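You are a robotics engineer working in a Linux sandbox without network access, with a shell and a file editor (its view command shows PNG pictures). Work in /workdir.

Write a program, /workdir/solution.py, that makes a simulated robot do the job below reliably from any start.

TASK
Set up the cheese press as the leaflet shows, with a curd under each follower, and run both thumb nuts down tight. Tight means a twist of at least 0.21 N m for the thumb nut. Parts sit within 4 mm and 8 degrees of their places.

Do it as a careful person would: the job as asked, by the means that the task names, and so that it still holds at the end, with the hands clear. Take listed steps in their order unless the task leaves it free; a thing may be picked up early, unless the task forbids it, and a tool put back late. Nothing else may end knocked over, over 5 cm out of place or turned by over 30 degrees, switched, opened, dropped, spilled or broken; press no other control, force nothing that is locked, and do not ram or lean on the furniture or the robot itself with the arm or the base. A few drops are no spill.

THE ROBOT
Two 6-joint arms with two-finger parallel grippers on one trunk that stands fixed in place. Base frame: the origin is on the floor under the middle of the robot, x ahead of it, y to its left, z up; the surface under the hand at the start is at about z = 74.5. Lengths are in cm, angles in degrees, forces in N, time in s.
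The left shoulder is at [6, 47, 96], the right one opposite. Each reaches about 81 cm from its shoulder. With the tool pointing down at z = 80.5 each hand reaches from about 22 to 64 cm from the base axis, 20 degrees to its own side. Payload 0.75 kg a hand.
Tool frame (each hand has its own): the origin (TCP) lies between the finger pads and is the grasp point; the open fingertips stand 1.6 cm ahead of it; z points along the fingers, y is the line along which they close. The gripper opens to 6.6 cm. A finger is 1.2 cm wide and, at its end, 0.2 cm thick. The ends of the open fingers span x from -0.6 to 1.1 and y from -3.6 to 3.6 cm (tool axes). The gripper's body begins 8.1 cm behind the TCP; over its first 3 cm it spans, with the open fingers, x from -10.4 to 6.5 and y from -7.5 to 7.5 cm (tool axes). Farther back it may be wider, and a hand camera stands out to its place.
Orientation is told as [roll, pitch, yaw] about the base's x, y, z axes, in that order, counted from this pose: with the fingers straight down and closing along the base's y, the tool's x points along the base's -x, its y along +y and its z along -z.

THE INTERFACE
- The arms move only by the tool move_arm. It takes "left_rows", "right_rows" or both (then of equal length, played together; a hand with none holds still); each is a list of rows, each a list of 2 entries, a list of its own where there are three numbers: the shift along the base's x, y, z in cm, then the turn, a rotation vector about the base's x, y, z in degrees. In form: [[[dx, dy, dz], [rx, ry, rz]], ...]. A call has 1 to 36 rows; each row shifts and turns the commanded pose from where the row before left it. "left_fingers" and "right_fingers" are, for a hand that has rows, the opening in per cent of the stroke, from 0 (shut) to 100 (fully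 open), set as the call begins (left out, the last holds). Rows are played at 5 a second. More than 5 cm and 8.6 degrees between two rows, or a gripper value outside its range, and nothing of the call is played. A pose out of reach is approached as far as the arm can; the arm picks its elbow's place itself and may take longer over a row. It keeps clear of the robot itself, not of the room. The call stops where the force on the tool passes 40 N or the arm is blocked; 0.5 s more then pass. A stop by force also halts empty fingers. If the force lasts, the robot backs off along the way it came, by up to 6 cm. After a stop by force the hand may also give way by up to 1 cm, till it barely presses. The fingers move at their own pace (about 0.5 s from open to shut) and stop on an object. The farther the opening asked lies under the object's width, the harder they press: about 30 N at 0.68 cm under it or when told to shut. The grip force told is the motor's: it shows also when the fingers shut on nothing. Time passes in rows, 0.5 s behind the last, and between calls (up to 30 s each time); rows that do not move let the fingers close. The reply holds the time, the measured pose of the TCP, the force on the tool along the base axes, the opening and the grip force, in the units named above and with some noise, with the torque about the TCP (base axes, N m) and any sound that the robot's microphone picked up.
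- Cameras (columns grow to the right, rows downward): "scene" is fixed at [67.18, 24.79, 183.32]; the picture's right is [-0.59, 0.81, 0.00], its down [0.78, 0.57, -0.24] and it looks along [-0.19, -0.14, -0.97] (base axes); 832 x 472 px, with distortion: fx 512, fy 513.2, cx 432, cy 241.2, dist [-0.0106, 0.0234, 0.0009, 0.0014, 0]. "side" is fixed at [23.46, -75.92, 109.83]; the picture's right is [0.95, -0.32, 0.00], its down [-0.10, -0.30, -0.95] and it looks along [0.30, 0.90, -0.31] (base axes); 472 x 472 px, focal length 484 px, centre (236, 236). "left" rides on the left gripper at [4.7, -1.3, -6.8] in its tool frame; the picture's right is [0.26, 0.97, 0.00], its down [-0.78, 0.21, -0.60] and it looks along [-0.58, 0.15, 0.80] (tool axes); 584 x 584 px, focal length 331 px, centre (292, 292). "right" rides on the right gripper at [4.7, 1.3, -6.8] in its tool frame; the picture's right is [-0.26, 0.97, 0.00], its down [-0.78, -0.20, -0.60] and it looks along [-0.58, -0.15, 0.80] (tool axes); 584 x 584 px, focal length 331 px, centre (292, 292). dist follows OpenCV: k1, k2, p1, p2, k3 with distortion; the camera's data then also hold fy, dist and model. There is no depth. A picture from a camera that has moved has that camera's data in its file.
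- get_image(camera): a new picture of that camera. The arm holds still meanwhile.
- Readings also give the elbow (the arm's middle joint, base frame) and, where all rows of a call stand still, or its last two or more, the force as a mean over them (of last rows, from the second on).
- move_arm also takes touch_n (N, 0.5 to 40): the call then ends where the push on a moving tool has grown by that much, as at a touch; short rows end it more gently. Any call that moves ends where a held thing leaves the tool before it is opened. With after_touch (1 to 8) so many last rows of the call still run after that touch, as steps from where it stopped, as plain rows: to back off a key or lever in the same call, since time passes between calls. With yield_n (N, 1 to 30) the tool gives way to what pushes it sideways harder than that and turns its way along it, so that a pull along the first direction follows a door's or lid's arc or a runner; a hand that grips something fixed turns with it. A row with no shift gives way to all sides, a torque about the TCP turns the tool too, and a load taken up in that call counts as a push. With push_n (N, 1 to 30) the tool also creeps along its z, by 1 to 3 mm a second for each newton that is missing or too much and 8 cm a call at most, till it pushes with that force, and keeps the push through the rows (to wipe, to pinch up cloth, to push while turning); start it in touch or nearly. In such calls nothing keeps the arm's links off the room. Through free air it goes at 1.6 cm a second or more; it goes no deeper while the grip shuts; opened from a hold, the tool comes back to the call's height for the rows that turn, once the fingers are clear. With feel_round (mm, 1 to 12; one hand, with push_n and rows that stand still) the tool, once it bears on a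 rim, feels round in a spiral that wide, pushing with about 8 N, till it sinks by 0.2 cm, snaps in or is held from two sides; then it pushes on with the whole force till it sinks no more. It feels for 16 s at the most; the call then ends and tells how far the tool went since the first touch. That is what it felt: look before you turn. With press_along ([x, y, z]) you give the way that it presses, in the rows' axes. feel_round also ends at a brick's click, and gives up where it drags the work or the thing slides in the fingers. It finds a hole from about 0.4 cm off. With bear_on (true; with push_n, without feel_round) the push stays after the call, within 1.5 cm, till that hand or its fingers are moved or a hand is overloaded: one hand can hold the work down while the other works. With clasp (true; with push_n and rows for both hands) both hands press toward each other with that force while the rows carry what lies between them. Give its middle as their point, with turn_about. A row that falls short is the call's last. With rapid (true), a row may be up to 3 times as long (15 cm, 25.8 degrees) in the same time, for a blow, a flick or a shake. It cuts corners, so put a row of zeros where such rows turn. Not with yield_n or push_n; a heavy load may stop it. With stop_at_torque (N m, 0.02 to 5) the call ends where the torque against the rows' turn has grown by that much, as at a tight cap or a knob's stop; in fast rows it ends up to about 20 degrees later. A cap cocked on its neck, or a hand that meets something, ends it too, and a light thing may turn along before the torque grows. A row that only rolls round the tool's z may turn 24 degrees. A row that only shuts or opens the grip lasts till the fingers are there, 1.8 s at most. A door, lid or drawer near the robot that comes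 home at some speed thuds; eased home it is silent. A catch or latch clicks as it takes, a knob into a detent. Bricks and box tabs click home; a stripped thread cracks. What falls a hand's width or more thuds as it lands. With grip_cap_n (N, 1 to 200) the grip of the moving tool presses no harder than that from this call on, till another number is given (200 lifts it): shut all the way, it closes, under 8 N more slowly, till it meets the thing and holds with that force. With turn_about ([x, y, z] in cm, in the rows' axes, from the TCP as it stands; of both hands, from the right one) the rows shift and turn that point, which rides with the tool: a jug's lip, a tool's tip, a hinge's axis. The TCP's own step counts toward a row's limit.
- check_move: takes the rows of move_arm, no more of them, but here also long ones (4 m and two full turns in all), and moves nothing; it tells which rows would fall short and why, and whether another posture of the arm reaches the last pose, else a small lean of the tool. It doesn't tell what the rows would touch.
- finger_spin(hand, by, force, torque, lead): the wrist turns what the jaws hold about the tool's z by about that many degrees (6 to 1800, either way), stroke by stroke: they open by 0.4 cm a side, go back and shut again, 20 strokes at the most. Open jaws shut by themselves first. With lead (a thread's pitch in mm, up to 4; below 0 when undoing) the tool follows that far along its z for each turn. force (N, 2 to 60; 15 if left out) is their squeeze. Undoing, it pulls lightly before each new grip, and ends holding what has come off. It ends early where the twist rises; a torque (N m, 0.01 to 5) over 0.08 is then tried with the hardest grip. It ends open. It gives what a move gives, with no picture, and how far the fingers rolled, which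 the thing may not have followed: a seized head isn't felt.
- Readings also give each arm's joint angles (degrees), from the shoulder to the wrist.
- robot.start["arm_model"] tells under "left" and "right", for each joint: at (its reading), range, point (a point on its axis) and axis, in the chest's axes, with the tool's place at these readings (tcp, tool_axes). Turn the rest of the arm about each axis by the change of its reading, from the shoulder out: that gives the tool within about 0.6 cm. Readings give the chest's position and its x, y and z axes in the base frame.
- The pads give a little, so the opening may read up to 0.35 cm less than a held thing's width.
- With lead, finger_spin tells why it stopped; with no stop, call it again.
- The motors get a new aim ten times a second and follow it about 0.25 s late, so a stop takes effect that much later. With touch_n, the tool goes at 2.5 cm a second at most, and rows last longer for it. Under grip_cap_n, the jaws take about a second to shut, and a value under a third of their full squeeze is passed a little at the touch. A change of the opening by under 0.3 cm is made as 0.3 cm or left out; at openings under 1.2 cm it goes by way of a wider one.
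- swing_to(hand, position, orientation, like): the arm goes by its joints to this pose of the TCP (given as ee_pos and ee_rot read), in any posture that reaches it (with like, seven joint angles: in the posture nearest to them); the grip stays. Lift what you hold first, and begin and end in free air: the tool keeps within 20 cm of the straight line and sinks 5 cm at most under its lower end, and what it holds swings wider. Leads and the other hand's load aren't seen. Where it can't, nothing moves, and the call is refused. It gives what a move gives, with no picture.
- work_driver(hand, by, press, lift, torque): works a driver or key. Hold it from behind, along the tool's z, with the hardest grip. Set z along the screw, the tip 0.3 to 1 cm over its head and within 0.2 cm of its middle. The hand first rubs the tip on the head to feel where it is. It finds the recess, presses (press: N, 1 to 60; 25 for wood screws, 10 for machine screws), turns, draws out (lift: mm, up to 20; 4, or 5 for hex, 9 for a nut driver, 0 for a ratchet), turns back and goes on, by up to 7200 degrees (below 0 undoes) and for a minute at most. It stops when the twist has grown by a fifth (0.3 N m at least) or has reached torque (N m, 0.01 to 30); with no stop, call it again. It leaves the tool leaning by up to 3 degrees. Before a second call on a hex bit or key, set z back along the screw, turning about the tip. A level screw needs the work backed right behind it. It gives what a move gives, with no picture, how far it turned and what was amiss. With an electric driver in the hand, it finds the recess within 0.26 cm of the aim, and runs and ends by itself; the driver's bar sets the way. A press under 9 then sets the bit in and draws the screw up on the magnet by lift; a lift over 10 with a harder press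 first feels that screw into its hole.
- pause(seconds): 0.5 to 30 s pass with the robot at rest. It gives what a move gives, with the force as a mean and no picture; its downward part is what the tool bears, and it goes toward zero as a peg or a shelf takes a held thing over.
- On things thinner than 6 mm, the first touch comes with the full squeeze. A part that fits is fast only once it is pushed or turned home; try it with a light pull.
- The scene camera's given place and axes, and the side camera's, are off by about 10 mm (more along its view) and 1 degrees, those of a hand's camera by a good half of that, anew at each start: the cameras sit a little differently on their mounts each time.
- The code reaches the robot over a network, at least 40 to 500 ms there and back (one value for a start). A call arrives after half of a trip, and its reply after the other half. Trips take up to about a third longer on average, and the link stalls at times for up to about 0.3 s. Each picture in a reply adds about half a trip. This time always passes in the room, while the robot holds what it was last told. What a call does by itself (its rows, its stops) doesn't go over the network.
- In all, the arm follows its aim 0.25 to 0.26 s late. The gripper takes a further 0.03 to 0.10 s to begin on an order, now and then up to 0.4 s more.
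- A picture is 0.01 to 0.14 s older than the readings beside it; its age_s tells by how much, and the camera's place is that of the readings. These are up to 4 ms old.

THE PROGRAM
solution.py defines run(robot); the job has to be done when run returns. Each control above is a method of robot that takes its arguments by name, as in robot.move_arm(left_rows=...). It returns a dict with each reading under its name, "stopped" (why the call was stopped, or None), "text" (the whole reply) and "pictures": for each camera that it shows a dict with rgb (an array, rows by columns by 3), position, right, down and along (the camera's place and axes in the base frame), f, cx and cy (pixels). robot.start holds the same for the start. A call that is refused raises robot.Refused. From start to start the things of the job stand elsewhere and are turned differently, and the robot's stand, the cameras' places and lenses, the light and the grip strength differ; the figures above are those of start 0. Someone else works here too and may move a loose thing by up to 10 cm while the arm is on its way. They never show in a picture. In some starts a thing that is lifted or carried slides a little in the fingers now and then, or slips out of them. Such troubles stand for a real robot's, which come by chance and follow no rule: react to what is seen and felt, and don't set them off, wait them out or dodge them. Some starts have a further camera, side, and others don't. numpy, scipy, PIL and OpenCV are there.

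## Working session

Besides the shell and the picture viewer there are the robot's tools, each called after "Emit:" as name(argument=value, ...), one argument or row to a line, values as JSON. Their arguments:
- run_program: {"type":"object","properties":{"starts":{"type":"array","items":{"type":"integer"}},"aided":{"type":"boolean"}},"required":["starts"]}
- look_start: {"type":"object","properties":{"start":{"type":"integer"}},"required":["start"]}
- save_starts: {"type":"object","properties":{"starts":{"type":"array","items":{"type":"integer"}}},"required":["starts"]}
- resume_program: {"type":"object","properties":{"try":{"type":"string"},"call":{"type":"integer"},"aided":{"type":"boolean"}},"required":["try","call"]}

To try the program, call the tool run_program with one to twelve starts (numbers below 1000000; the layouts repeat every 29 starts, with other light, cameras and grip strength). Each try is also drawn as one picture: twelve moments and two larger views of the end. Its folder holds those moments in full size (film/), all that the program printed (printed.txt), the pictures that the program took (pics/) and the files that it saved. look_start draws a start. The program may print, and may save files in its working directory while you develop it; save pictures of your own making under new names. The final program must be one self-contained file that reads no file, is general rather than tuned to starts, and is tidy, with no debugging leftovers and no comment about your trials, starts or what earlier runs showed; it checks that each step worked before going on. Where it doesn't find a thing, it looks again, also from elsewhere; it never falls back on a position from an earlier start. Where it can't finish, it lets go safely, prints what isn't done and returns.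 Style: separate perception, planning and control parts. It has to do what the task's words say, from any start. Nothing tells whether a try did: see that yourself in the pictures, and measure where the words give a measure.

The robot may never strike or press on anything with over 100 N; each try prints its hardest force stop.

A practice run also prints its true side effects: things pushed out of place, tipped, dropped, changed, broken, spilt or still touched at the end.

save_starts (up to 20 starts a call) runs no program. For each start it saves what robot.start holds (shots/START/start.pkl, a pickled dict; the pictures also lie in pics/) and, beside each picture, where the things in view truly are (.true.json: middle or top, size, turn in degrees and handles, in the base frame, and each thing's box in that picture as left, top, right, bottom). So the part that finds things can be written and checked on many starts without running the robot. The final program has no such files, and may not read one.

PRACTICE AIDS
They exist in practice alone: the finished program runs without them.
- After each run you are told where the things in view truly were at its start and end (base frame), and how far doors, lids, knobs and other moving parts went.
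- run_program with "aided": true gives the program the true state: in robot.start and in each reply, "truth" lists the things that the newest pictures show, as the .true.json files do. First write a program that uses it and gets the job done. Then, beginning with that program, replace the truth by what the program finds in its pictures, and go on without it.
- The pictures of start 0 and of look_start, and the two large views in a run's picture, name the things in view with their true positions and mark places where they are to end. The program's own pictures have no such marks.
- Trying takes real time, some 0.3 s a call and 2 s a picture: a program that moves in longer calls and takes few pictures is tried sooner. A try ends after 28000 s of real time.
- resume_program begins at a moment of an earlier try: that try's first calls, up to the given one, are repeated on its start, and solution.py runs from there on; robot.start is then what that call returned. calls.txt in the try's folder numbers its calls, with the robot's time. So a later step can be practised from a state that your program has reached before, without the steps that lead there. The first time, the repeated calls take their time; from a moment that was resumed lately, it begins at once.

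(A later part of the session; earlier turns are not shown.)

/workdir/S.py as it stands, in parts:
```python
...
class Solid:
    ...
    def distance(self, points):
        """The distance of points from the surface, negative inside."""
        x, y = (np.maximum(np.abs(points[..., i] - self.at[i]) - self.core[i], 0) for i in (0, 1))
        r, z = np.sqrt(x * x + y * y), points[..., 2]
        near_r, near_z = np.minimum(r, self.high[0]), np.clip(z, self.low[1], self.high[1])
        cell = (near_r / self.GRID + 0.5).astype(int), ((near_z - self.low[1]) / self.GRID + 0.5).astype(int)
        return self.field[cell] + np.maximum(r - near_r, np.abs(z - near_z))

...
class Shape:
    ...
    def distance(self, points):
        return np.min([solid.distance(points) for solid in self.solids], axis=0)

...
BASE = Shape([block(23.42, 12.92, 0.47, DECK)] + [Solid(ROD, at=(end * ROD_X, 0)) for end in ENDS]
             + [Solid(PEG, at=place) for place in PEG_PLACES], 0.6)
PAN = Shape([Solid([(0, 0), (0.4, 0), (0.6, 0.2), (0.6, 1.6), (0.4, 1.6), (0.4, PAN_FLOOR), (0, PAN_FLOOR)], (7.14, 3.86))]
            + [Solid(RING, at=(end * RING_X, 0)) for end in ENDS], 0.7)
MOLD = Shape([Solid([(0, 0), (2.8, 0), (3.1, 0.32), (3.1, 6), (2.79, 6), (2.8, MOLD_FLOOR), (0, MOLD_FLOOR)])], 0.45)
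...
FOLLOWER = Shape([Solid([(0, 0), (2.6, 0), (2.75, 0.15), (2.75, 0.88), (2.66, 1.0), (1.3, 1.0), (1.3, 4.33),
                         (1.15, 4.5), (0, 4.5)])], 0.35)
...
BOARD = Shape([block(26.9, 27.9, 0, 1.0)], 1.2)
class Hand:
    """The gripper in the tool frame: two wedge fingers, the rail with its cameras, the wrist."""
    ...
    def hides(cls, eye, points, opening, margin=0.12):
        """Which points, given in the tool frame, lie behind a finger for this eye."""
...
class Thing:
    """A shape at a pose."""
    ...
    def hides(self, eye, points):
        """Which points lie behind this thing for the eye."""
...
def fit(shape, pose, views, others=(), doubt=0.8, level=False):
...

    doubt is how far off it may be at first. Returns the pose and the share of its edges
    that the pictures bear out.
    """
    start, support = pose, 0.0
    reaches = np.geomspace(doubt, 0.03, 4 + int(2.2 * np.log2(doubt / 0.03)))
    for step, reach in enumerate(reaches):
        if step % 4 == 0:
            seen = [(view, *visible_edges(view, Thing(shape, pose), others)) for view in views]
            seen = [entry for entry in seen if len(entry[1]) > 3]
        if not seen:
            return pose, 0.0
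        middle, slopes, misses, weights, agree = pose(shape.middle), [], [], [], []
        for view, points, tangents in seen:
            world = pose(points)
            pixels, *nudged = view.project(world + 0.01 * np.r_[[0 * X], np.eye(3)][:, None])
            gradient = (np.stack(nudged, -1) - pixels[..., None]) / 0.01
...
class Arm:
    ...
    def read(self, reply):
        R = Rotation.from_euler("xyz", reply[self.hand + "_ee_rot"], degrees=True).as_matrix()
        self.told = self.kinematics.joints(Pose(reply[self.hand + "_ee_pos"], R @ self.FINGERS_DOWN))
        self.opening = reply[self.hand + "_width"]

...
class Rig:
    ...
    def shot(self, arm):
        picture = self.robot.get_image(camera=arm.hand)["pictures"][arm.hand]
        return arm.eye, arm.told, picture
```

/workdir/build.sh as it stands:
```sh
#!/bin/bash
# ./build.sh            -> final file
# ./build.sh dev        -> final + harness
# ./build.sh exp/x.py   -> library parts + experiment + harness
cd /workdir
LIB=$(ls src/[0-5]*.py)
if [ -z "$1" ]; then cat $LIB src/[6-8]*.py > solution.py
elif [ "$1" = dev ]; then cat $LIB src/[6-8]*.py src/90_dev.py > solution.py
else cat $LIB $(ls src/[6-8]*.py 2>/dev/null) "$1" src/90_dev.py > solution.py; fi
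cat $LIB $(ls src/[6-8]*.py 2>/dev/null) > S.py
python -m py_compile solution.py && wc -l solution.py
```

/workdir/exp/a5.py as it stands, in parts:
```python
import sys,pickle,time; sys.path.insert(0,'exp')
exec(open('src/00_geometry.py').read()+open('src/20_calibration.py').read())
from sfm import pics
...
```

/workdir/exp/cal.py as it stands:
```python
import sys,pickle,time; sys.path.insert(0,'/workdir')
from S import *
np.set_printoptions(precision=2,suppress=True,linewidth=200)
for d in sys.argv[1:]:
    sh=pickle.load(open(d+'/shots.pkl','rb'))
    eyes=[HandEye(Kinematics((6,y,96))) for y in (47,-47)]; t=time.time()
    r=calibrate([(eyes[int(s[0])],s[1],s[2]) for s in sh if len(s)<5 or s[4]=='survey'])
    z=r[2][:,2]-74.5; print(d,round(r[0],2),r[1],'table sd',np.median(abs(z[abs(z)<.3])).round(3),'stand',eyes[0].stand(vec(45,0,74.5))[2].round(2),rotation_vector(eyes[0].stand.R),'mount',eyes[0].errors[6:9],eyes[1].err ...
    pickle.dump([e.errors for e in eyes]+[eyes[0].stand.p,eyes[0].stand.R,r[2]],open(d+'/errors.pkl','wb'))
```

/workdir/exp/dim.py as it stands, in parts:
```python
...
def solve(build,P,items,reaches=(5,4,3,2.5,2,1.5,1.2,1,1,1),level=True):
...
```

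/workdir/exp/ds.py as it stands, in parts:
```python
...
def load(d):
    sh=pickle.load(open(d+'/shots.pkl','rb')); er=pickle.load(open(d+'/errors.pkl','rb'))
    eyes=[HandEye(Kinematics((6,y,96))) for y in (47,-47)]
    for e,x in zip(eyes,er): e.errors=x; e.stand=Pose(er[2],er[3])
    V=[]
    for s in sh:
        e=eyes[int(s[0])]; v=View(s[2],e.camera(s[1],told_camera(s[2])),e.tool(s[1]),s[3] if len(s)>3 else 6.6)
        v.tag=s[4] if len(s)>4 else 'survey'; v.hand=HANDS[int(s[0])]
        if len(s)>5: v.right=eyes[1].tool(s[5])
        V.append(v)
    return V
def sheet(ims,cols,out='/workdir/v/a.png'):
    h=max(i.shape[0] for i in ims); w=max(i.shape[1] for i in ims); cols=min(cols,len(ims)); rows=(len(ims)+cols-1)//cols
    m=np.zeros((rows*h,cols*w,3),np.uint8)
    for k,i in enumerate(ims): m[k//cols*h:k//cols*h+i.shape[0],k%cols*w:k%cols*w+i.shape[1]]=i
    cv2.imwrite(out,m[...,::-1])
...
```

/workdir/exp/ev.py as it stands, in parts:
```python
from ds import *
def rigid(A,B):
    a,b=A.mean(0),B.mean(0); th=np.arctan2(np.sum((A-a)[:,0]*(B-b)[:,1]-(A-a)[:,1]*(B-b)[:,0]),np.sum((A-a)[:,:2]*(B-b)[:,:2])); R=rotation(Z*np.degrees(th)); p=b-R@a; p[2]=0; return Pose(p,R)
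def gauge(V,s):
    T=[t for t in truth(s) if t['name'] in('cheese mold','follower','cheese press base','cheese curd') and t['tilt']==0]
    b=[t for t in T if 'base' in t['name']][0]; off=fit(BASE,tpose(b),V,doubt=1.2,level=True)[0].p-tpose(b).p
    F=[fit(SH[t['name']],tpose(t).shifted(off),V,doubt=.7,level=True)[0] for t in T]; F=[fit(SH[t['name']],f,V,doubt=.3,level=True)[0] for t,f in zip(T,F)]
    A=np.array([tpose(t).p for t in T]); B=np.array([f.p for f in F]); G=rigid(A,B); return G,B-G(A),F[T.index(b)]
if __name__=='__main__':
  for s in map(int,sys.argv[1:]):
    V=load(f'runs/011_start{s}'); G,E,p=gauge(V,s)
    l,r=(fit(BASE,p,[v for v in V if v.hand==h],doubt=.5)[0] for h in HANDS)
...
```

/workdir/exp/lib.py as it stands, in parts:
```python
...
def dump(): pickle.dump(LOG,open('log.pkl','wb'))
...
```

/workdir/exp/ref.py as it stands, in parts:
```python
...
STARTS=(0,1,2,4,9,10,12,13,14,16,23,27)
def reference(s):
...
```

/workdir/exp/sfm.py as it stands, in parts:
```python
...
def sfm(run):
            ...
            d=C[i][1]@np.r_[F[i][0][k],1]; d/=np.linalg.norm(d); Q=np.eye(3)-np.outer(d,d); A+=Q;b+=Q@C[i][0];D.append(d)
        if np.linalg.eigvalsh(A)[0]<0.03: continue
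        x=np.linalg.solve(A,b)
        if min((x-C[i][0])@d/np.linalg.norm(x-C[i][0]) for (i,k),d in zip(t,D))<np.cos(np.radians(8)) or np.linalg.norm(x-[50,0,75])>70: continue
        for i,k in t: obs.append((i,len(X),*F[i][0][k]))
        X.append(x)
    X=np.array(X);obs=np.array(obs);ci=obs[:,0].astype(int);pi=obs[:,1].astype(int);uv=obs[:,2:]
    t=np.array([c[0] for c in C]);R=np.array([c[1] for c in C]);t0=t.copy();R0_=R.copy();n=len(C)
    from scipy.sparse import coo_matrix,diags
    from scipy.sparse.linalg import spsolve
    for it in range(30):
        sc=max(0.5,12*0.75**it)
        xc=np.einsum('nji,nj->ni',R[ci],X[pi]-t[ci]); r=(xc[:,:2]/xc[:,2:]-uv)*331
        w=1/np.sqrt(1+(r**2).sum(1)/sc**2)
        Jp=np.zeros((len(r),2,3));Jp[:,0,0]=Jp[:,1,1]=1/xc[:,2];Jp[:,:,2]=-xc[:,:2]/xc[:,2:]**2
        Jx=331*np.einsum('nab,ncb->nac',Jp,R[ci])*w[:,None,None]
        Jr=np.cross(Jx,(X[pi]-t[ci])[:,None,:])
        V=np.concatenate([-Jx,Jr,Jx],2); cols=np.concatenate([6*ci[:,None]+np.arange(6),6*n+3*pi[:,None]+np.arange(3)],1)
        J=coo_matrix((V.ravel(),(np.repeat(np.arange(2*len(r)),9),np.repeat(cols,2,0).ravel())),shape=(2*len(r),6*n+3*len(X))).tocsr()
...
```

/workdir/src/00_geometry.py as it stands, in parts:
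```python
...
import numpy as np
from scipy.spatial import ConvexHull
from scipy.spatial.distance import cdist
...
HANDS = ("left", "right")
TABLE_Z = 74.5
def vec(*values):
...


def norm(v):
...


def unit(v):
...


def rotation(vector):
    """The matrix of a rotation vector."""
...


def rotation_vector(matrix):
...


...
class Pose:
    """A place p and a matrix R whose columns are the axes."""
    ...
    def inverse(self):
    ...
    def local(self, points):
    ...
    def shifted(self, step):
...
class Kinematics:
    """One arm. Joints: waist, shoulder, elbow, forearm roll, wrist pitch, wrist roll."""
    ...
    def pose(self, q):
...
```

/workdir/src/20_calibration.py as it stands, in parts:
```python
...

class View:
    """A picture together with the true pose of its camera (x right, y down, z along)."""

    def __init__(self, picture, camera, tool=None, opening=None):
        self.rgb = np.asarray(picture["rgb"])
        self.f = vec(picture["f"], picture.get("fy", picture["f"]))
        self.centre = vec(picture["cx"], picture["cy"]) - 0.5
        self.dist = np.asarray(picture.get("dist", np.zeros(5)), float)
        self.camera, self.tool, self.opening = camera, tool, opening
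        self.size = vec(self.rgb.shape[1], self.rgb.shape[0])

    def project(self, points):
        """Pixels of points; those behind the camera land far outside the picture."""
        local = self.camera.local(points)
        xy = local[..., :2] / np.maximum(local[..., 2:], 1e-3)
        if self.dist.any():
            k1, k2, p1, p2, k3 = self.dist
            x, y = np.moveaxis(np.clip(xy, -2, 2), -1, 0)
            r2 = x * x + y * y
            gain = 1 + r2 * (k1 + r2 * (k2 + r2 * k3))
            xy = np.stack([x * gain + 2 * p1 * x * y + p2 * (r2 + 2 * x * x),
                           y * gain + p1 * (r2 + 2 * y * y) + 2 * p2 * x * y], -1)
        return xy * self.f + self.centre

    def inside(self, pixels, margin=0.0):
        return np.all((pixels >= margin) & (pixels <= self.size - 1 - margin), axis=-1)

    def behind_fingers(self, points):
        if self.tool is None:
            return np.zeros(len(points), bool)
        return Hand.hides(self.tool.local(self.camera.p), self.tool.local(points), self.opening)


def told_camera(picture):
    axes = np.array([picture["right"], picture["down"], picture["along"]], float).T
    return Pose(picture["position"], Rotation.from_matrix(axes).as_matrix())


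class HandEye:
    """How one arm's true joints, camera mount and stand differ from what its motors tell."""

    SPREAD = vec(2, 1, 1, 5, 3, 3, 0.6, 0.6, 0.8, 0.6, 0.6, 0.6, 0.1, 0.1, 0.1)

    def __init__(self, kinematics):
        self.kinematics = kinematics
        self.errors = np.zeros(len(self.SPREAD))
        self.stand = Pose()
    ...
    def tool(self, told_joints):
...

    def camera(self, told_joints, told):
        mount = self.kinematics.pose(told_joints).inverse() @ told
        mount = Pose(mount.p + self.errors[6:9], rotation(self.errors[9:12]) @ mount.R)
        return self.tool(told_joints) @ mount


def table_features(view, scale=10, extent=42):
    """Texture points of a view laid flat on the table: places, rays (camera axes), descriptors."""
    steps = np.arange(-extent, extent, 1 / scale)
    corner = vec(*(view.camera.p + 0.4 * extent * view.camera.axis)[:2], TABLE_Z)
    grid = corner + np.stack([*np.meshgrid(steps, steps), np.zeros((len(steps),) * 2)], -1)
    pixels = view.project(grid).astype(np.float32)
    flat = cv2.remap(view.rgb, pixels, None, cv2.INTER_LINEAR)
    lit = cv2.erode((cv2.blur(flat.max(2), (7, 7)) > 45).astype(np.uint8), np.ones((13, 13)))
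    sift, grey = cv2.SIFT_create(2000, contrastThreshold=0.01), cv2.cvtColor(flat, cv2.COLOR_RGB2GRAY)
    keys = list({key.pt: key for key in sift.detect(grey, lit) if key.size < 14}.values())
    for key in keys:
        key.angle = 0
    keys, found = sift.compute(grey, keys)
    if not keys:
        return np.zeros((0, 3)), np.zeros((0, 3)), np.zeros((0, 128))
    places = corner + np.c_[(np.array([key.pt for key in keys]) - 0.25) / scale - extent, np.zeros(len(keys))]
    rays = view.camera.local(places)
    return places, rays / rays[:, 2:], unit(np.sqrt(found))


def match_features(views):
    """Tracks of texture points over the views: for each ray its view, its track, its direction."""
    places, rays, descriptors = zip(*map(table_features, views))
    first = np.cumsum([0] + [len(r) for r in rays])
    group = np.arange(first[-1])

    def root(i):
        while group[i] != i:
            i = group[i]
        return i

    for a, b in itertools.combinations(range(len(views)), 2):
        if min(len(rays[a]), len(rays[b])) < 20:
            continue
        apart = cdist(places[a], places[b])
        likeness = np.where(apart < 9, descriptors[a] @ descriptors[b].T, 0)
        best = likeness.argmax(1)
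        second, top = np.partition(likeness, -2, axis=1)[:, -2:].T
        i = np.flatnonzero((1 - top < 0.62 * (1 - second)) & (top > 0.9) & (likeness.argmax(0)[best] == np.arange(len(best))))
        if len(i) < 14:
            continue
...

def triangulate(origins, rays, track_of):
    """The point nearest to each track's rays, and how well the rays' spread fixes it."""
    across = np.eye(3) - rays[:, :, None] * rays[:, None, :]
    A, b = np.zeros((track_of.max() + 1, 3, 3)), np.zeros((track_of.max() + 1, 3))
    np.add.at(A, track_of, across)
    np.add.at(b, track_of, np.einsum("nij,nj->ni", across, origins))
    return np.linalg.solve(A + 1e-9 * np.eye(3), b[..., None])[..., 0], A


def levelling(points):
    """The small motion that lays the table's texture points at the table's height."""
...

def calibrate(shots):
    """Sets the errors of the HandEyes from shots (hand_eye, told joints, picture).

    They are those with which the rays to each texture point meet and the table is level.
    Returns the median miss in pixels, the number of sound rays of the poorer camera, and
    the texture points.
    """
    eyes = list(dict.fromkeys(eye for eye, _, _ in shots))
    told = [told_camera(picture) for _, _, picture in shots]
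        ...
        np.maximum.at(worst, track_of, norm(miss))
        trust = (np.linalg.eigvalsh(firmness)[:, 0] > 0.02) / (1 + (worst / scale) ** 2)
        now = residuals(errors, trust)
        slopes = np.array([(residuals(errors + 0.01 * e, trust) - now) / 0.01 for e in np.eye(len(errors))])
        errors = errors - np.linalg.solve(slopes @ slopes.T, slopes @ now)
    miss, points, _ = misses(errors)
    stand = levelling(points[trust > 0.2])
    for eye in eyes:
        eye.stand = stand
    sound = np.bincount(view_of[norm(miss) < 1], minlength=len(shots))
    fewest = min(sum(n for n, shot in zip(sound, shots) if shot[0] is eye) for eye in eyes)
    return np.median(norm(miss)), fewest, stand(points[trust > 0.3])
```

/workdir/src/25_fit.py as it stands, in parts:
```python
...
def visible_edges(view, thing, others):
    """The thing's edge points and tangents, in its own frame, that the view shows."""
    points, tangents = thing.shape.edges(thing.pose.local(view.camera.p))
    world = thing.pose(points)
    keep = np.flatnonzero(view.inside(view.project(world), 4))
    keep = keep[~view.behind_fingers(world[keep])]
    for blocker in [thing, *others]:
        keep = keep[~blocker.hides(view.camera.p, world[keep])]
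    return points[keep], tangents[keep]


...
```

```bash
cd /workdir; export OMP_NUM_THREADS=1; cp src/20_calibration.py exp/cal_v2.py; python - <<'E'
import re
s=open('src/20_calibration.py').read()
a=s.index('def table_features'); b=s.index('def triangulate')
s=s[:a]+'''def table_features(view, scale=10, extent=42):
    """Texture points of a view laid flat on the table: rays (camera axes) and descriptors."""
    steps = np.arange(-extent, extent, 1 / scale)
    corner = vec(*(view.camera.p + 0.4 * extent * view.camera.axis)[:2], TABLE_Z)
    grid = corner + np.stack([*np.meshgrid(steps, steps), np.zeros((len(steps),) * 2)], -1)
    flat = cv2.remap(view.rgb, view.project(grid).astype(np.float32), None, cv2.INTER_LINEAR)
    lit = cv2.erode((cv2.blur(flat.max(2), (7, 7)) > 45).astype(np.uint8), np.ones((13, 13)))
    sift, grey = cv2.SIFT_create(2000, contrastThreshold=0.01), cv2.cvtColor(flat, cv2.COLOR_RGB2GRAY)
    keys = list({key.pt: key for key in sift.detect(grey, lit) if key.size < 14}.values())
    for key in keys:
        key.angle = 0
    keys, found = sift.compute(grey, keys)
    if not keys:
        return np.zeros((0, 3)), np.zeros((0, 128), np.float32)
    places = corner + np.c_[(np.array([key.pt for key in keys]) - 0.25) / scale - extent, np.zeros(len(keys))]
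    return unit(view.camera.local(places)), unit(np.sqrt(found))


def match_pair(a, b, cameras, doubt):
    """Indices of the texture points that two views share, if the cameras are off by doubt at most."""
    (rays_a, looks_a), (rays_b, looks_b) = a, b
    world = [rays @ camera.R.T for rays, camera in zip((rays_a, rays_b), cameras)]
    places = [camera.p + w * (TABLE_Z + 0.5 - camera.p[2]) / w[:, 2:] for w, camera in zip(world, cameras)]
    i, j = np.nonzero(cdist(*places) < doubt + 2)
    apart = np.abs(unit(np.cross(world[0][i], world[1][j])) @ (cameras[0].p - cameras[1].p))
    i, j = i[apart < doubt], j[apart < doubt]
    if len(i) < 30:
        return i[:0], j[:0]
    likeness = np.zeros((len(rays_a), len(rays_b)), np.float32)
    likeness[i, j] = (looks_a @ looks_b.T)[i, j]
    rows, best = np.arange(len(rays_a)), likeness.argmax(1)
    top, mutual = likeness[rows, best], likeness.argmax(0)[best] == rows
    likeness[rows, best] = 0
    i = np.flatnonzero(mutual & (top > 0.9) & (1 - top < 0.62 * (1 - likeness.max(1))))
    j = best[i]
    if len(i) >= 10:
        flat = [rays[:, :2] / rays[:, 2:] for rays in (rays_a[i], rays_b[j])]
        agree = cv2.findEssentialMat(*flat, np.eye(3), cv2.RANSAC, 0.999, 0.003)[1]
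        if agree is not None and agree.sum() >= max(10, 0.4 * len(i)):
            return i[agree[:, 0] > 0], j[agree[:, 0] > 0]
    return i[:0], j[:0]


def match_views(features, cameras, doubts):
    """Tracks of texture points over the views: for each ray its view, its track, its direction."""
    first = np.cumsum([0] + [len(rays) for rays, _ in features])
    links = [np.zeros((2, 0), int)]
    for a, b in itertools.combinations(range(len(features)), 2):
        if doubts[a, b] > 0:
            links.append(np.array(match_pair(features[a], features[b], (cameras[a], cameras[b]), doubts[a, b])) + first[[a, b], None])
    links = np.hstack(links)
    track_of = connected_components(coo_matrix((np.ones(links.shape[1]), links), (first[-1],) * 2), directed=False)[1]
    view_of = np.repeat(np.arange(len(features)), np.diff(first))
    seen = np.bincount(track_of)
    seen_apart = np.bincount(np.unique(np.c_[track_of, view_of], axis=0)[:, 0])
    keep = (seen[track_of] >= 2) & (seen == seen_apart)[track_of]
    return view_of[keep], np.unique(track_of[keep], return_inverse=True)[1], np.vstack([rays for rays, _ in features])[keep]


'''+s[b:]
a=s.index('def calibrate')
s=s[:a]+'''def adjust(eyes, shots, tracks, first_scale):
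    """Sets the eyes' errors so that the rays of each track meet.

    Returns each ray's miss in pixels and the points that are well fixed.
    """
    view_of, track_of, rays = tracks
    spread = np.tile(HandEye.SPREAD, len(eyes))

    def misses(errors):
        for eye, own in zip(eyes, errors.reshape(len(eyes), -1)):
            eye.errors = own.copy()
        cameras = [shot.camera for shot in shots]
        origins = np.array([c.p for c in cameras])[view_of]
        world = np.einsum("nij,nj->ni", np.array([c.R for c in cameras])[view_of], rays)
        points, firmness = triangulate(origins, world, track_of)
        return (unit(points[track_of] - origins) - world) * shots[0].f[0], points, firmness

    def residuals(errors, trust):
        return np.r_[(misses(errors)[0] * trust[track_of, None]).ravel(), 1.5 * errors / spread]

    errors = np.concatenate([eye.errors for eye in eyes])
    for scale in np.r_[np.geomspace(first_scale, 0.6, 8), 0.6]:
        miss, points, firmness = misses(errors)
        worst = np.zeros(len(points))
        np.maximum.at(worst, track_of, norm(miss))
        trust = (np.linalg.eigvalsh(firmness)[:, 0] > 0.02) / (1 + (worst / scale) ** 2)
        now = residuals(errors, trust)
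        slopes = np.array([(residuals(errors + 0.01 * e, trust) - now) / 0.01 for e in np.eye(len(errors))])
        errors = errors - np.linalg.solve(slopes @ slopes.T, slopes @ now)
    miss, points, _ = misses(errors)
    return norm(miss), points[trust > 0.2]


def calibrate(shots):
    """Finds the errors of the shots' HandEyes: the rays to each texture point meet, the table is level.

    Returns how many sound points the cameras share, or 0 if the rays do not meet.
    """
    eyes = list(dict.fromkeys(shot.eye for shot in shots))
    owner = np.array([eyes.index(shot.eye) for shot in shots])
    same, features = owner[:, None] == owner, [table_features(shot) for shot in shots]
    for within, across, scale in ((7, 0, 15), (0.3, 6, 25), (0.25, 0.25, 2)):
        tracks = match_views(features, [shot.camera for shot in shots], np.where(same, within, across))
        if len(tracks[0]) < 200:
            return 0
        miss, points = adjust(eyes, shots, tracks, scale)
    stand = levelling(points) @ eyes[0].stand
    for eye in eyes:
        eye.stand = stand
    sound = [set(tracks[1][(owner[tracks[0]] == k) & (miss < 1)]) for k in range(len(eyes))]
    return len(set.intersection(*sound)) if np.median(miss) < 0.8 else 0
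'''
a=s.index('class View'); b=s.index('    def project')
s=s[:a]+'''class View:
    """A hand camera's picture. The camera's axes are x right, y down, z along."""

    def __init__(self, picture, eye, joints, opening):
        self.rgb = np.asarray(picture["rgb"])
        self.f = vec(picture["f"], picture.get("fy", picture["f"]))
        self.centre = vec(picture["cx"], picture["cy"]) - 0.5
        self.dist = np.asarray(picture.get("dist", np.zeros(5)), float)
        self.size = vec(self.rgb.shape[1], self.rgb.shape[0])
        axes = Rotation.from_matrix(np.array([picture["right"], picture["down"], picture["along"]], float).T)
        self.mount = eye.kinematics.pose(joints).inverse() @ Pose(picture["position"], axes.as_matrix())
        self.eye, self.joints, self.opening = eye, joints, opening
        self.locate()

    def locate(self):
        """Works out where the tool and the camera truly were."""
        self.tool = self.eye.tool(self.joints)
        self.camera = self.tool @ self.eye.mount(self.mount)
        return self.camera

'''+s[b:]
s=s.replace('''        if self.tool is None:
            return np.zeros(len(points), bool)
''','')
a=s.index('def told_camera'); b=s.index('class HandEye'); s=s[:a]+s[b:]
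a=s.index('    def camera(self, told_joints'); b=s.index('def table_features')
s=s[:a]+'''    def mount(self, told):
        return Pose(told.p + self.errors[6:9], rotation(self.errors[9:12]) @ told.R)


'''+s[b:]
s=s.replace('cameras = [shot.camera for shot in shots]','cameras = [view.locate() for view in views]')
s=s.replace("the shots' HandEyes","the views' HandEyes").replace('shots','views').replace('shot.','view.').replace('for shot in','for view in').replace('table_features(shot)','table_features(view)')
s=s.replace('''        eye.stand = stand
    sound''','''        eye.stand = stand
    for view in views:
        view.locate()
    sound''')
open('src/20_calibration.py','w').write(s)
g=open('src/00_geometry.py').read()
g=g.replace('from scipy.spatial import ConvexHull','from scipy.sparse import coo_matrix\nfrom scipy.sparse.csgraph import connected_components\nfrom scipy.spatial import ConvexHull')
open('src/00_geometry.py','w').write(g)
d=open('exp/ds.py').read()
d=d.replace("v=View(s[2],e.camera(s[1],told_camera(s[2])),e.tool(s[1]),s[3] if len(s)>3 else 6.6)","v=View(s[2],e,s[1],s[3] if len(s)>3 else 6.6)")
open('exp/ds.py','w').write(d)
open('exp/cal.py','w').write('''import sys,pickle,time; sys.path.insert(0,'/workdir')
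from S import *
np.set_printoptions(precision=2,suppress=True,linewidth=200)
for d in sys.argv[1:]:
    sh=pickle.load(open(d+'/shots.pkl','rb'))
    eyes=[HandEye(Kinematics((6,y,96))) for y in (47,-47)]; t=time.time()
    r=calibrate([View(s[2],eyes[int(s[0])],s[1],6.6) for s in sh if len(s)<5 or s[4]=='survey'])
    print(d,'shared',r,'waists',eyes[0].errors[0].round(2),eyes[1].errors[0].round(2),'stand',eyes[0].stand(vec(45,0,74.5))[2].round(2),rotation_vector(eyes[0].stand.R),'t %.0f'%(time.time()-t),flush=True)
    pickle.dump([e.errors for e in eyes]+[eyes[0].stand.p,eyes[0].stand.R],open(d+'/errors.pkl','wb'))
''')
E
./build.sh exp/e7.py; (python exp/cal.py runs/011_start{12,0,2} & python exp/cal.py runs/011_start{14,4,9}; wait); python exp/ev.py 12 0 2 14 4 9
```

```text
814 solution.py
runs/011_start12 shared 7 waists -0.39 2.17 stand 74.86 [ 0.1 -0.5  0. ] t 11
runs/011_start14 shared 72 waists 0.32 -2.04 stand 74.86 [ 0.1 -0.3  0. ] t 18
runs/011_start0 shared 145 waists -0.24 -0.36 stand 74.46 [-0.05  0.2   0.  ] t 22
runs/011_start4 shared 23 waists 0.74 -1.41 stand 73.86 [-0.15  0.3   0.  ] t 17
runs/011_start2 shared 38 waists 1.61 1.88 stand 74.94 [-0.4 -0.5  0. ] t 16
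runs/011_start9 shared 145 waists 0.93 -0.5 stand 74.66 [-0.15 -0.15  0.  ] t 19
12 rms [0.27 0.4  0.21] z [ 0.01 -0.06 -0.08  0.42 -0.    0.06  0.34] l-r [ 0.61  0.9  -0.63] [-0.96  0.31  0.69]
0 rms [0.02 0.06 0.02] z [-0.    0.01  0.02 -0.03  0.01 -0.02] l-r [ 0.06 -0.1   0.06] [-0.1   0.01 -0.11]
2 rms [0.03 0.08 0.14] z [ 0.04  0.12  0.22 -0.07  0.1   0.2 ] l-r [ 0.08  0.2  -0.11] [-0.74 -0.21  0.22]
14 rms [0.03 0.09 0.04] z [-0.03 -0.01  0.    0.09  0.02 -0.01] l-r [-0.12 -0.31  0.15] [0.03 0.13 0.25]
4 rms [0.03 0.09 0.08] z [ 0.03 -0.14  0.05  0.09 -0.08  0.03  0.01] l-r [ 0.02 -0.16  0.09] [-0.14  0.22  0.06]
9 rms [0.04 0.05 0.03] z [-0.04  0.03 -0.03  0.02 -0.01 -0.04] l-r [-0.03 -0.03 -0.04] [-0.1  -0.03  0.32]
```

```bash
cd /workdir; export OMP_NUM_THREADS=1; df -h . | tail -1
cat > exp/b3.py <<'E'
from ref import *
from collections import defaultdict
def feat(c): 
    l=np.log(c.astype(float)+8); return np.c_[l[:,0]-l[:,1],l[:,1]-l[:,2],l.mean(1)]
def colours(v,P,others):
    px=v.project(P); k=np.flatnonzero(v.inside(px,3)); k=k[~v.behind_fingers(P[k])]
    for o in others: k=k[~o.hides(v.camera.p,P[k])]
    q=px[k].round().astype(int); return v.rgb[q[:,1],q[:,0]]
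A=defaultdict(list); rng=np.random.default_rng(0)
for s in STARTS:
    if s==12: continue
    V=load(f'runs/011_start{s}'); T=[(n,Thing(SH[n],p)) for n,p,_,_ in reference(s)]; O=[t for _,t in T]
    G=np.c_[rng.uniform(26,66,1500),rng.uniform(-52,52,1500),np.full(1500,74.5)]; G=G[np.min([t.distance(G) for t in O],0)>1]
    for h in HANDS:
        W=[v for v in V if v.hand==h]; per=[feat(colours(v,G,O)) for v in W]; tab=np.median(np.vstack(per),0)
        print(s,h,tab,'view sd',np.std([np.median(p,0) for p in per if len(p)>20],0)) if s<5 else None
        A['table'].append(np.vstack(per)-tab); A['raw'].append(tab[None])
        for n,t in T:
            P=t.shape.middle+rng.uniform(-1,1,(4000,3))*np.abs(t.shape.skin-t.shape.middle).max(0); P=t.pose(P[t.shape.distance(P)<-0.05][:120])
            for v in W:
                if norm(v.camera.p-t.middle)<48: A[n[-11:]].append(feat(colours(v,P,[o for o in O if o is not t]))-tab)
for n,a in A.items():
    a=np.vstack(a); q=np.percentile(a,[15,50,85],axis=0); print('%-12s'%n,len(a),'med',q[1],'lo',q[0]-q[1],'hi',q[2]-q[1])
import matplotlib
E
python exp/b3.py 2>&1 | grep -v -i "traceback\|matplotlib\|File"
```

```text
/dev/vda        252G  2.8G   79G   4% /
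0 left [0.25 0.33 5.01] view sd [0.06 0.04 0.1 ]
0 right [0.28 0.34 4.91] view sd [0.03 0.04 0.09]
1 left [0.34 0.35 4.85] view sd [0.05 0.05 0.12]
1 right [0.34 0.33 4.88] view sd [0.03 0.04 0.07]
2 left [0.29 0.37 5.03] view sd [0.04 0.05 0.11]
2 right [0.3  0.38 5.01] view sd [0.04 0.05 0.07]
4 left [0.26 0.36 5.04] view sd [0.05 0.06 0.09]
4 right [0.23 0.33 5.13] view sd [0.03 0.05 0.07]
table        47019 med [0. 0. 0.] lo [-0.08 -0.08 -0.22] hi [0.07 0.09 0.16]
raw          22 med [0.33 0.38 4.9 ] lo [-0.06 -0.05 -0.09] hi [0.04 0.06 0.13]
 press base  7435 med [-0.16 -0.02  0.34] lo [-0.05 -0.07 -0.16] hi [0.08 0.09 0.1 ]
whey pan     9557 med [-0.25 -0.3   0.04] lo [-0.08 -0.07 -0.61] hi [0.09 0.09 0.5 ]
cheese mold  13222 med [-0.21 -0.18  0.14] lo [-0.06 -0.09 -0.37] hi [0.07 0.07 0.31]
cheese curd  16242 med [-0.27 -0.22  0.46] lo [-0.07 -0.09 -0.48] hi [0.15 0.34 0.19]
follower     14017 med [-0.07  0.07  0.13] lo [-0.11 -0.13 -0.85] hi [0.28 0.36 0.25]
press bar    8896 med [ 0.1  -0.04 -0.28] lo [-0.15 -0.14 -0.88] hi [0.2  0.24 0.32]
ress spring  14328 med [-0.56 -0.83 -0.68] lo [-0.19 -0.17 -0.86] hi [0.19 0.18 0.7 ]
parts board  12138 med [-0.18 -0.09  0.26] lo [-0.04 -0.05 -0.21] hi [0.05 0.05 0.1 ]
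thumb nut    18809 med [-0.18 -0.27 -0.79] lo [-0.06 -0.04 -1.09] hi [0.16 0.18 0.52]
```

```bash
cd /workdir; export OMP_NUM_THREADS=1; grep -l dist shots/*/pics/000_{left,right}.json | wc -l; python - <<'E'
s=open('src/20_calibration.py').read()
a=s.index('class View'); b=s.index('class HandEye')
s=s[:a]+'''class View:
    """A hand camera's picture. The camera's axes are x right, y down, z along."""

    def __init__(self, picture, eye, joints, opening):
        self.rgb = np.asarray(picture["rgb"])
        self.f = vec(picture["f"], picture.get("fy", picture["f"]))
        self.centre = vec(picture["cx"], picture["cy"]) - 0.5
        self.size = vec(self.rgb.shape[1], self.rgb.shape[0])
        self.lens = np.c_[np.diag([*self.f, 0])[:, :2], [*self.centre, 1]]
        if np.any(picture.get("dist", 0)):
            self.rgb = cv2.undistort(self.rgb, self.lens, np.asarray(picture["dist"], float))
        axes = Rotation.from_matrix(np.array([picture["right"], picture["down"], picture["along"]], float).T)
        self.mount = eye.kinematics.pose(joints).inverse() @ Pose(picture["position"], axes.as_matrix())
        self.eye, self.joints, self.opening = eye, joints, opening
        self.locate()

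    def locate(self):
        """Works out where the tool and the camera truly were."""
        self.tool = self.eye.tool(self.joints)
        self.camera = self.tool @ self.eye.mount(self.mount)
        return self.camera

    def project(self, points):
        """Pixels of points; those behind the camera land far outside the picture."""
        local = self.camera.local(points)
        return local[..., :2] / np.maximum(local[..., 2:], 1e-3) * self.f + self.centre

    def inside(self, pixels, margin=0.0):
        return np.all((pixels >= margin) & (pixels <= self.size - 1 - margin), axis=-1)

    def behind_fingers(self, points):
        return Hand.hides(self.tool.local(self.camera.p), self.tool.local(points), self.opening)

    def shows(self, points):
        return self.inside(self.project(points), 4) & ~self.behind_fingers(points)

    def flatten(self, image, corner, cell, size):
        """An image of this view laid on the level plane through corner; rows are y, columns x."""
        to_pixels = self.lens @ self.camera.R.T @ np.c_[cell * X, cell * Y, corner - self.camera.p]
        flat = cv2.warpPerspective(image, to_pixels, size, flags=cv2.INTER_LINEAR | cv2.WARP_INVERSE_MAP)
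        flat[to_pixels[2, 0] * np.arange(size[0]) + to_pixels[2, 1] * np.arange(size[1])[:, None] < -to_pixels[2, 2]] = 0
        return flat


'''+s[b:]
a=s.index('    steps = np.arange(-extent'); b=s.index('    lit = cv2.erode')
s=s[:a]+'''    corner = vec(*(view.camera.p + 0.4 * extent * view.camera.axis)[:2] - extent, TABLE_Z)
    flat = view.flatten(view.rgb, corner, 1 / scale, (2 * extent * scale,) * 2)
'''+s[b:]
s=s.replace("- 0.25) / scale - extent, np.zeros","- 0.25) / scale, np.zeros")
open('src/20_calibration.py','w').write(s)
s=open('src/25_fit.py').read()
s=s.replace('''    keep = np.flatnonzero(view.inside(view.project(world), 4))
    keep = keep[~view.behind_fingers(world[keep])]
''','''    keep = np.flatnonzero(view.shows(world))
''')
open('src/25_fit.py','w').write(s)
E
cat > src/30_search.py <<'E'


def tone(rgb):
    """Colours as red over green, green over blue and brightness, all as logarithms."""
    return np.log(rgb.astype(np.float32) + 8) @ np.float32([[1, 0, 1 / 3], [-1, 1, 1 / 3], [0, -1, 1 / 3]])


def trust_map(view):
    """For each pixel, how well it shows the table: 0 behind the fingers and far away."""
    pixels = np.stack(np.meshgrid(*[(np.arange(73) + 0.5) * side / 73 for side in view.size]), -1).reshape(-1, 2)
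    rays = unit(np.c_[(pixels - view.centre) / view.f, np.ones(len(pixels))]) @ view.camera.R.T
    trust = np.clip(2.5 * (-rays[:, 2] - 0.4), 0, 1) * ~view.behind_fingers(view.camera.p + 30 * rays)
    trust = cv2.erode(np.float32(trust).reshape(73, 73), np.ones((3, 3)))
    return cv2.resize(trust, view.rgb.shape[1::-1])


class Relief:
    """The edges and tones of many views, gathered in layers of cells over the table.

    Only what truly lies in a cell looks alike from all sides, so only that adds up there.
    """

    CELL, LAYER, LAYERS = 0.25, 0.5, 17
    CORNER, SIZE = vec(16, -68, TABLE_Z), (264, 544)

    def __init__(self, views):
        sums = np.zeros((self.LAYERS, *self.SIZE[::-1], 6), np.float32)
        for view in views:
            image = np.dstack([cv2.GaussianBlur(view.rgb.astype(np.float32), (0, 0), 1.1), trust_map(view)])
            for k, layer in enumerate(sums):
                flat = view.flatten(image, self.CORNER + Z * k * self.LAYER, self.CELL, self.SIZE)
                trust = cv2.erode(flat[..., 3], np.ones((3, 3)))
                left, top, width, height = cv2.boundingRect(np.uint8(trust > 0))
                if width > 2 and height > 2:
                    window = np.s_[top:top + height, left:left + width]
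                    layer[window] += self.evidence(flat[window][..., :3]) * trust[window][..., None]
        self.seen = sums[2, ..., 5].copy()
        self.tones = sums[..., 2:5] / (sums[..., 5:] + 1e-6)
        self.edges = np.array([[cv2.GaussianBlur(layer[..., i] / (layer[..., 5] + 0.7), (0, 0), 0.7) for i in (0, 1)] for layer in sums])

    @staticmethod
    def evidence(rgb):
        """For each cell: its edge as cosine and sine of twice its direction, its tone, and 1."""
        dx, dy = (cv2.Sobel(rgb, -1, *order, scale=0.25) for order in ((1, 0), (0, 1)))
        xx, yy, xy = (np.einsum("...c,...c->...", a, b) for a, b in ((dx, dx), (dy, dy), (dx, dy)))
        strength = xx + yy + 25.0 ** 2
        return np.dstack([(yy - xx) / strength, -2 * xy / strength, tone(rgb), np.ones_like(xx)])

    def outline_scores(self, shape, pose):
        """For each cell, how well the edges agree with the shape at pose, shifted there."""
        eye = Z * (TABLE_Z + 200)
        points, tangents = shape.edges(pose.local(eye))
        points, tangents = pose(points), tangents @ pose.R.T
        keep = np.flatnonzero(~Thing(shape, pose).hides(eye, points) & (points[:, 2] < TABLE_Z + self.LAYER * (self.LAYERS - 1)))
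        keep = keep[::len(keep) // 80 + 1]
        cells = np.rint((points[keep] - Z * TABLE_Z) / (self.CELL, self.CELL, self.LAYER)).astype(int)
        (width, height), scores = self.SIZE, np.zeros(self.SIZE[::-1], np.float32)
        for (i, j, k), (x, y, _) in zip(cells, tangents[keep].tolist()):
            edges = self.edges[max(k, 0), :, max(j, 0):height + min(j, 0), max(i, 0):width + min(i, 0)]
            scores[max(-j, 0):height + min(-j, 0), max(-i, 0):width + min(-i, 0)] += (x * x - y * y) * edges[0] + 2 * x * y * edges[1]
        return scores / (len(cells) + 4)

    def tone_misses(self, kind, height):
        """For each cell at that height, how far its tone is from the kind's, in usual spreads."""
        tones = cv2.blur(self.tones[int((height - TABLE_Z) / self.LAYER + 0.5)], (5, 5))
        return norm((tones - np.float32(kind.tone)) / np.float32(kind.tone_spread))

    def proposals(self, kind, count):
        """The likeliest poses for a thing of this kind, at different places."""
        best, which = np.full(self.SIZE[::-1], -9, np.float32), np.zeros(self.SIZE[::-1], int)
        poses = kind.resting_poses()
        heights = [round(2 * pose(kind.core)[2]) / 2 for pose in poses]
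        misses = {height: self.tone_misses(kind, height) for height in set(heights)}
        for k, (pose, height) in enumerate(zip(poses, heights)):
            scores = self.outline_scores(kind.shape, pose) - 0.015 * np.minimum(misses[height], 6) ** 2
            which[scores > best] = k
            best = np.maximum(best, scores)
        for _ in range(count):
            j, i = np.unravel_index(best.argmax(), best.shape)
            yield poses[which[j, i]].shifted(self.CORNER * (1, 1, 0) + self.CELL * vec(i, j, 0)), best[j, i]
            cv2.circle(best, (int(i), int(j)), int(min(kind.shape.radius, 3) / self.CELL), -9, -1)
E
cat > exp/b4.py <<'E'
from ref import *
from collections import defaultdict
A=defaultdict(list)
for s in STARTS:
    if s==12: continue
    V=load(f'runs/011_start{s}'); t0=time.time(); R=Relief(V); t1=time.time()-t0
    for n,p,_,_ in reference(s):
        sh=SH[n]; c=p({PAN:Z*0.3,BASE:Z*2,FOLLOWER:Z*0.8,BOARD:Z*1,MOLD:Z*3}.get(sh,sh.middle)); i,j,k=np.rint((c-R.CORNER)/(.25,.25,.5)).astype(int)
        sc=R.outline_scores(sh,p.shifted(-c*(1,1,0)))[j-1:j+2,i-1:i+2].max()
        A[n[-11:]].append([*cv2.blur(R.tones[k],(5,5))[j,i],sc,R.seen[j,i]])
    if s in(4,):
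        sheet([np.uint8(np.clip(norm(np.moveaxis(R.edges[k],0,-1))*500,0,255))[...,None].repeat(3,2) for k in (2,4,5,10,11,14)],6)
print(t1)
for n,a in A.items(): print('%-12s'%n,'mean',np.mean(a,0),'sd',np.std(a,0),'min',np.min(a,0)[3:])
E
./build.sh exp/e7.py; python exp/b4.py
```

```text
0
896 solution.py
1.8410887718200684
 press base  mean [0.15 0.35 5.29 0.31 4.88] sd [0.03 0.05 0.07 0.02 0.78] min [0.27 3.8 ]
whey pan     mean [0.07 0.09 4.96 0.52 6.8 ] sd [0.02 0.03 0.18 0.03 0.49] min [0.47 6.08]
cheese mold  mean [0.14 0.21 4.61 0.58 4.27] sd [0.04 0.05 0.25 0.08 1.24] min [0.36 1.91]
cheese curd  mean [0.03 0.16 5.44 0.59 5.9 ] sd [0.02 0.07 0.06 0.08 0.96] min [0.31 4.2 ]
follower     mean [0.41 0.67 4.54 0.41 4.91] sd [0.06 0.09 0.2  0.05 1.51] min [0.32 2.  ]
press bar    mean [0.4  0.35 4.68 0.48 6.83] sd [0.1  0.11 0.28 0.05 0.79] min [0.39 5.25]
ress spring  mean [-0.25 -0.41  4.24  0.41  4.97] sd [0.07 0.07 0.18 0.08 1.02] min [0.21 2.31]
thumb nut    mean [0.13 0.11 3.84 0.32 6.46] sd [0.05 0.05 0.37 0.06 1.4 ] min [0.2 3. ]
parts board  mean [0.18 0.36 4.92 0.5  6.25] sd [0.05 0.1  0.25 0.05 1.22] min [0.42 4.23]
```

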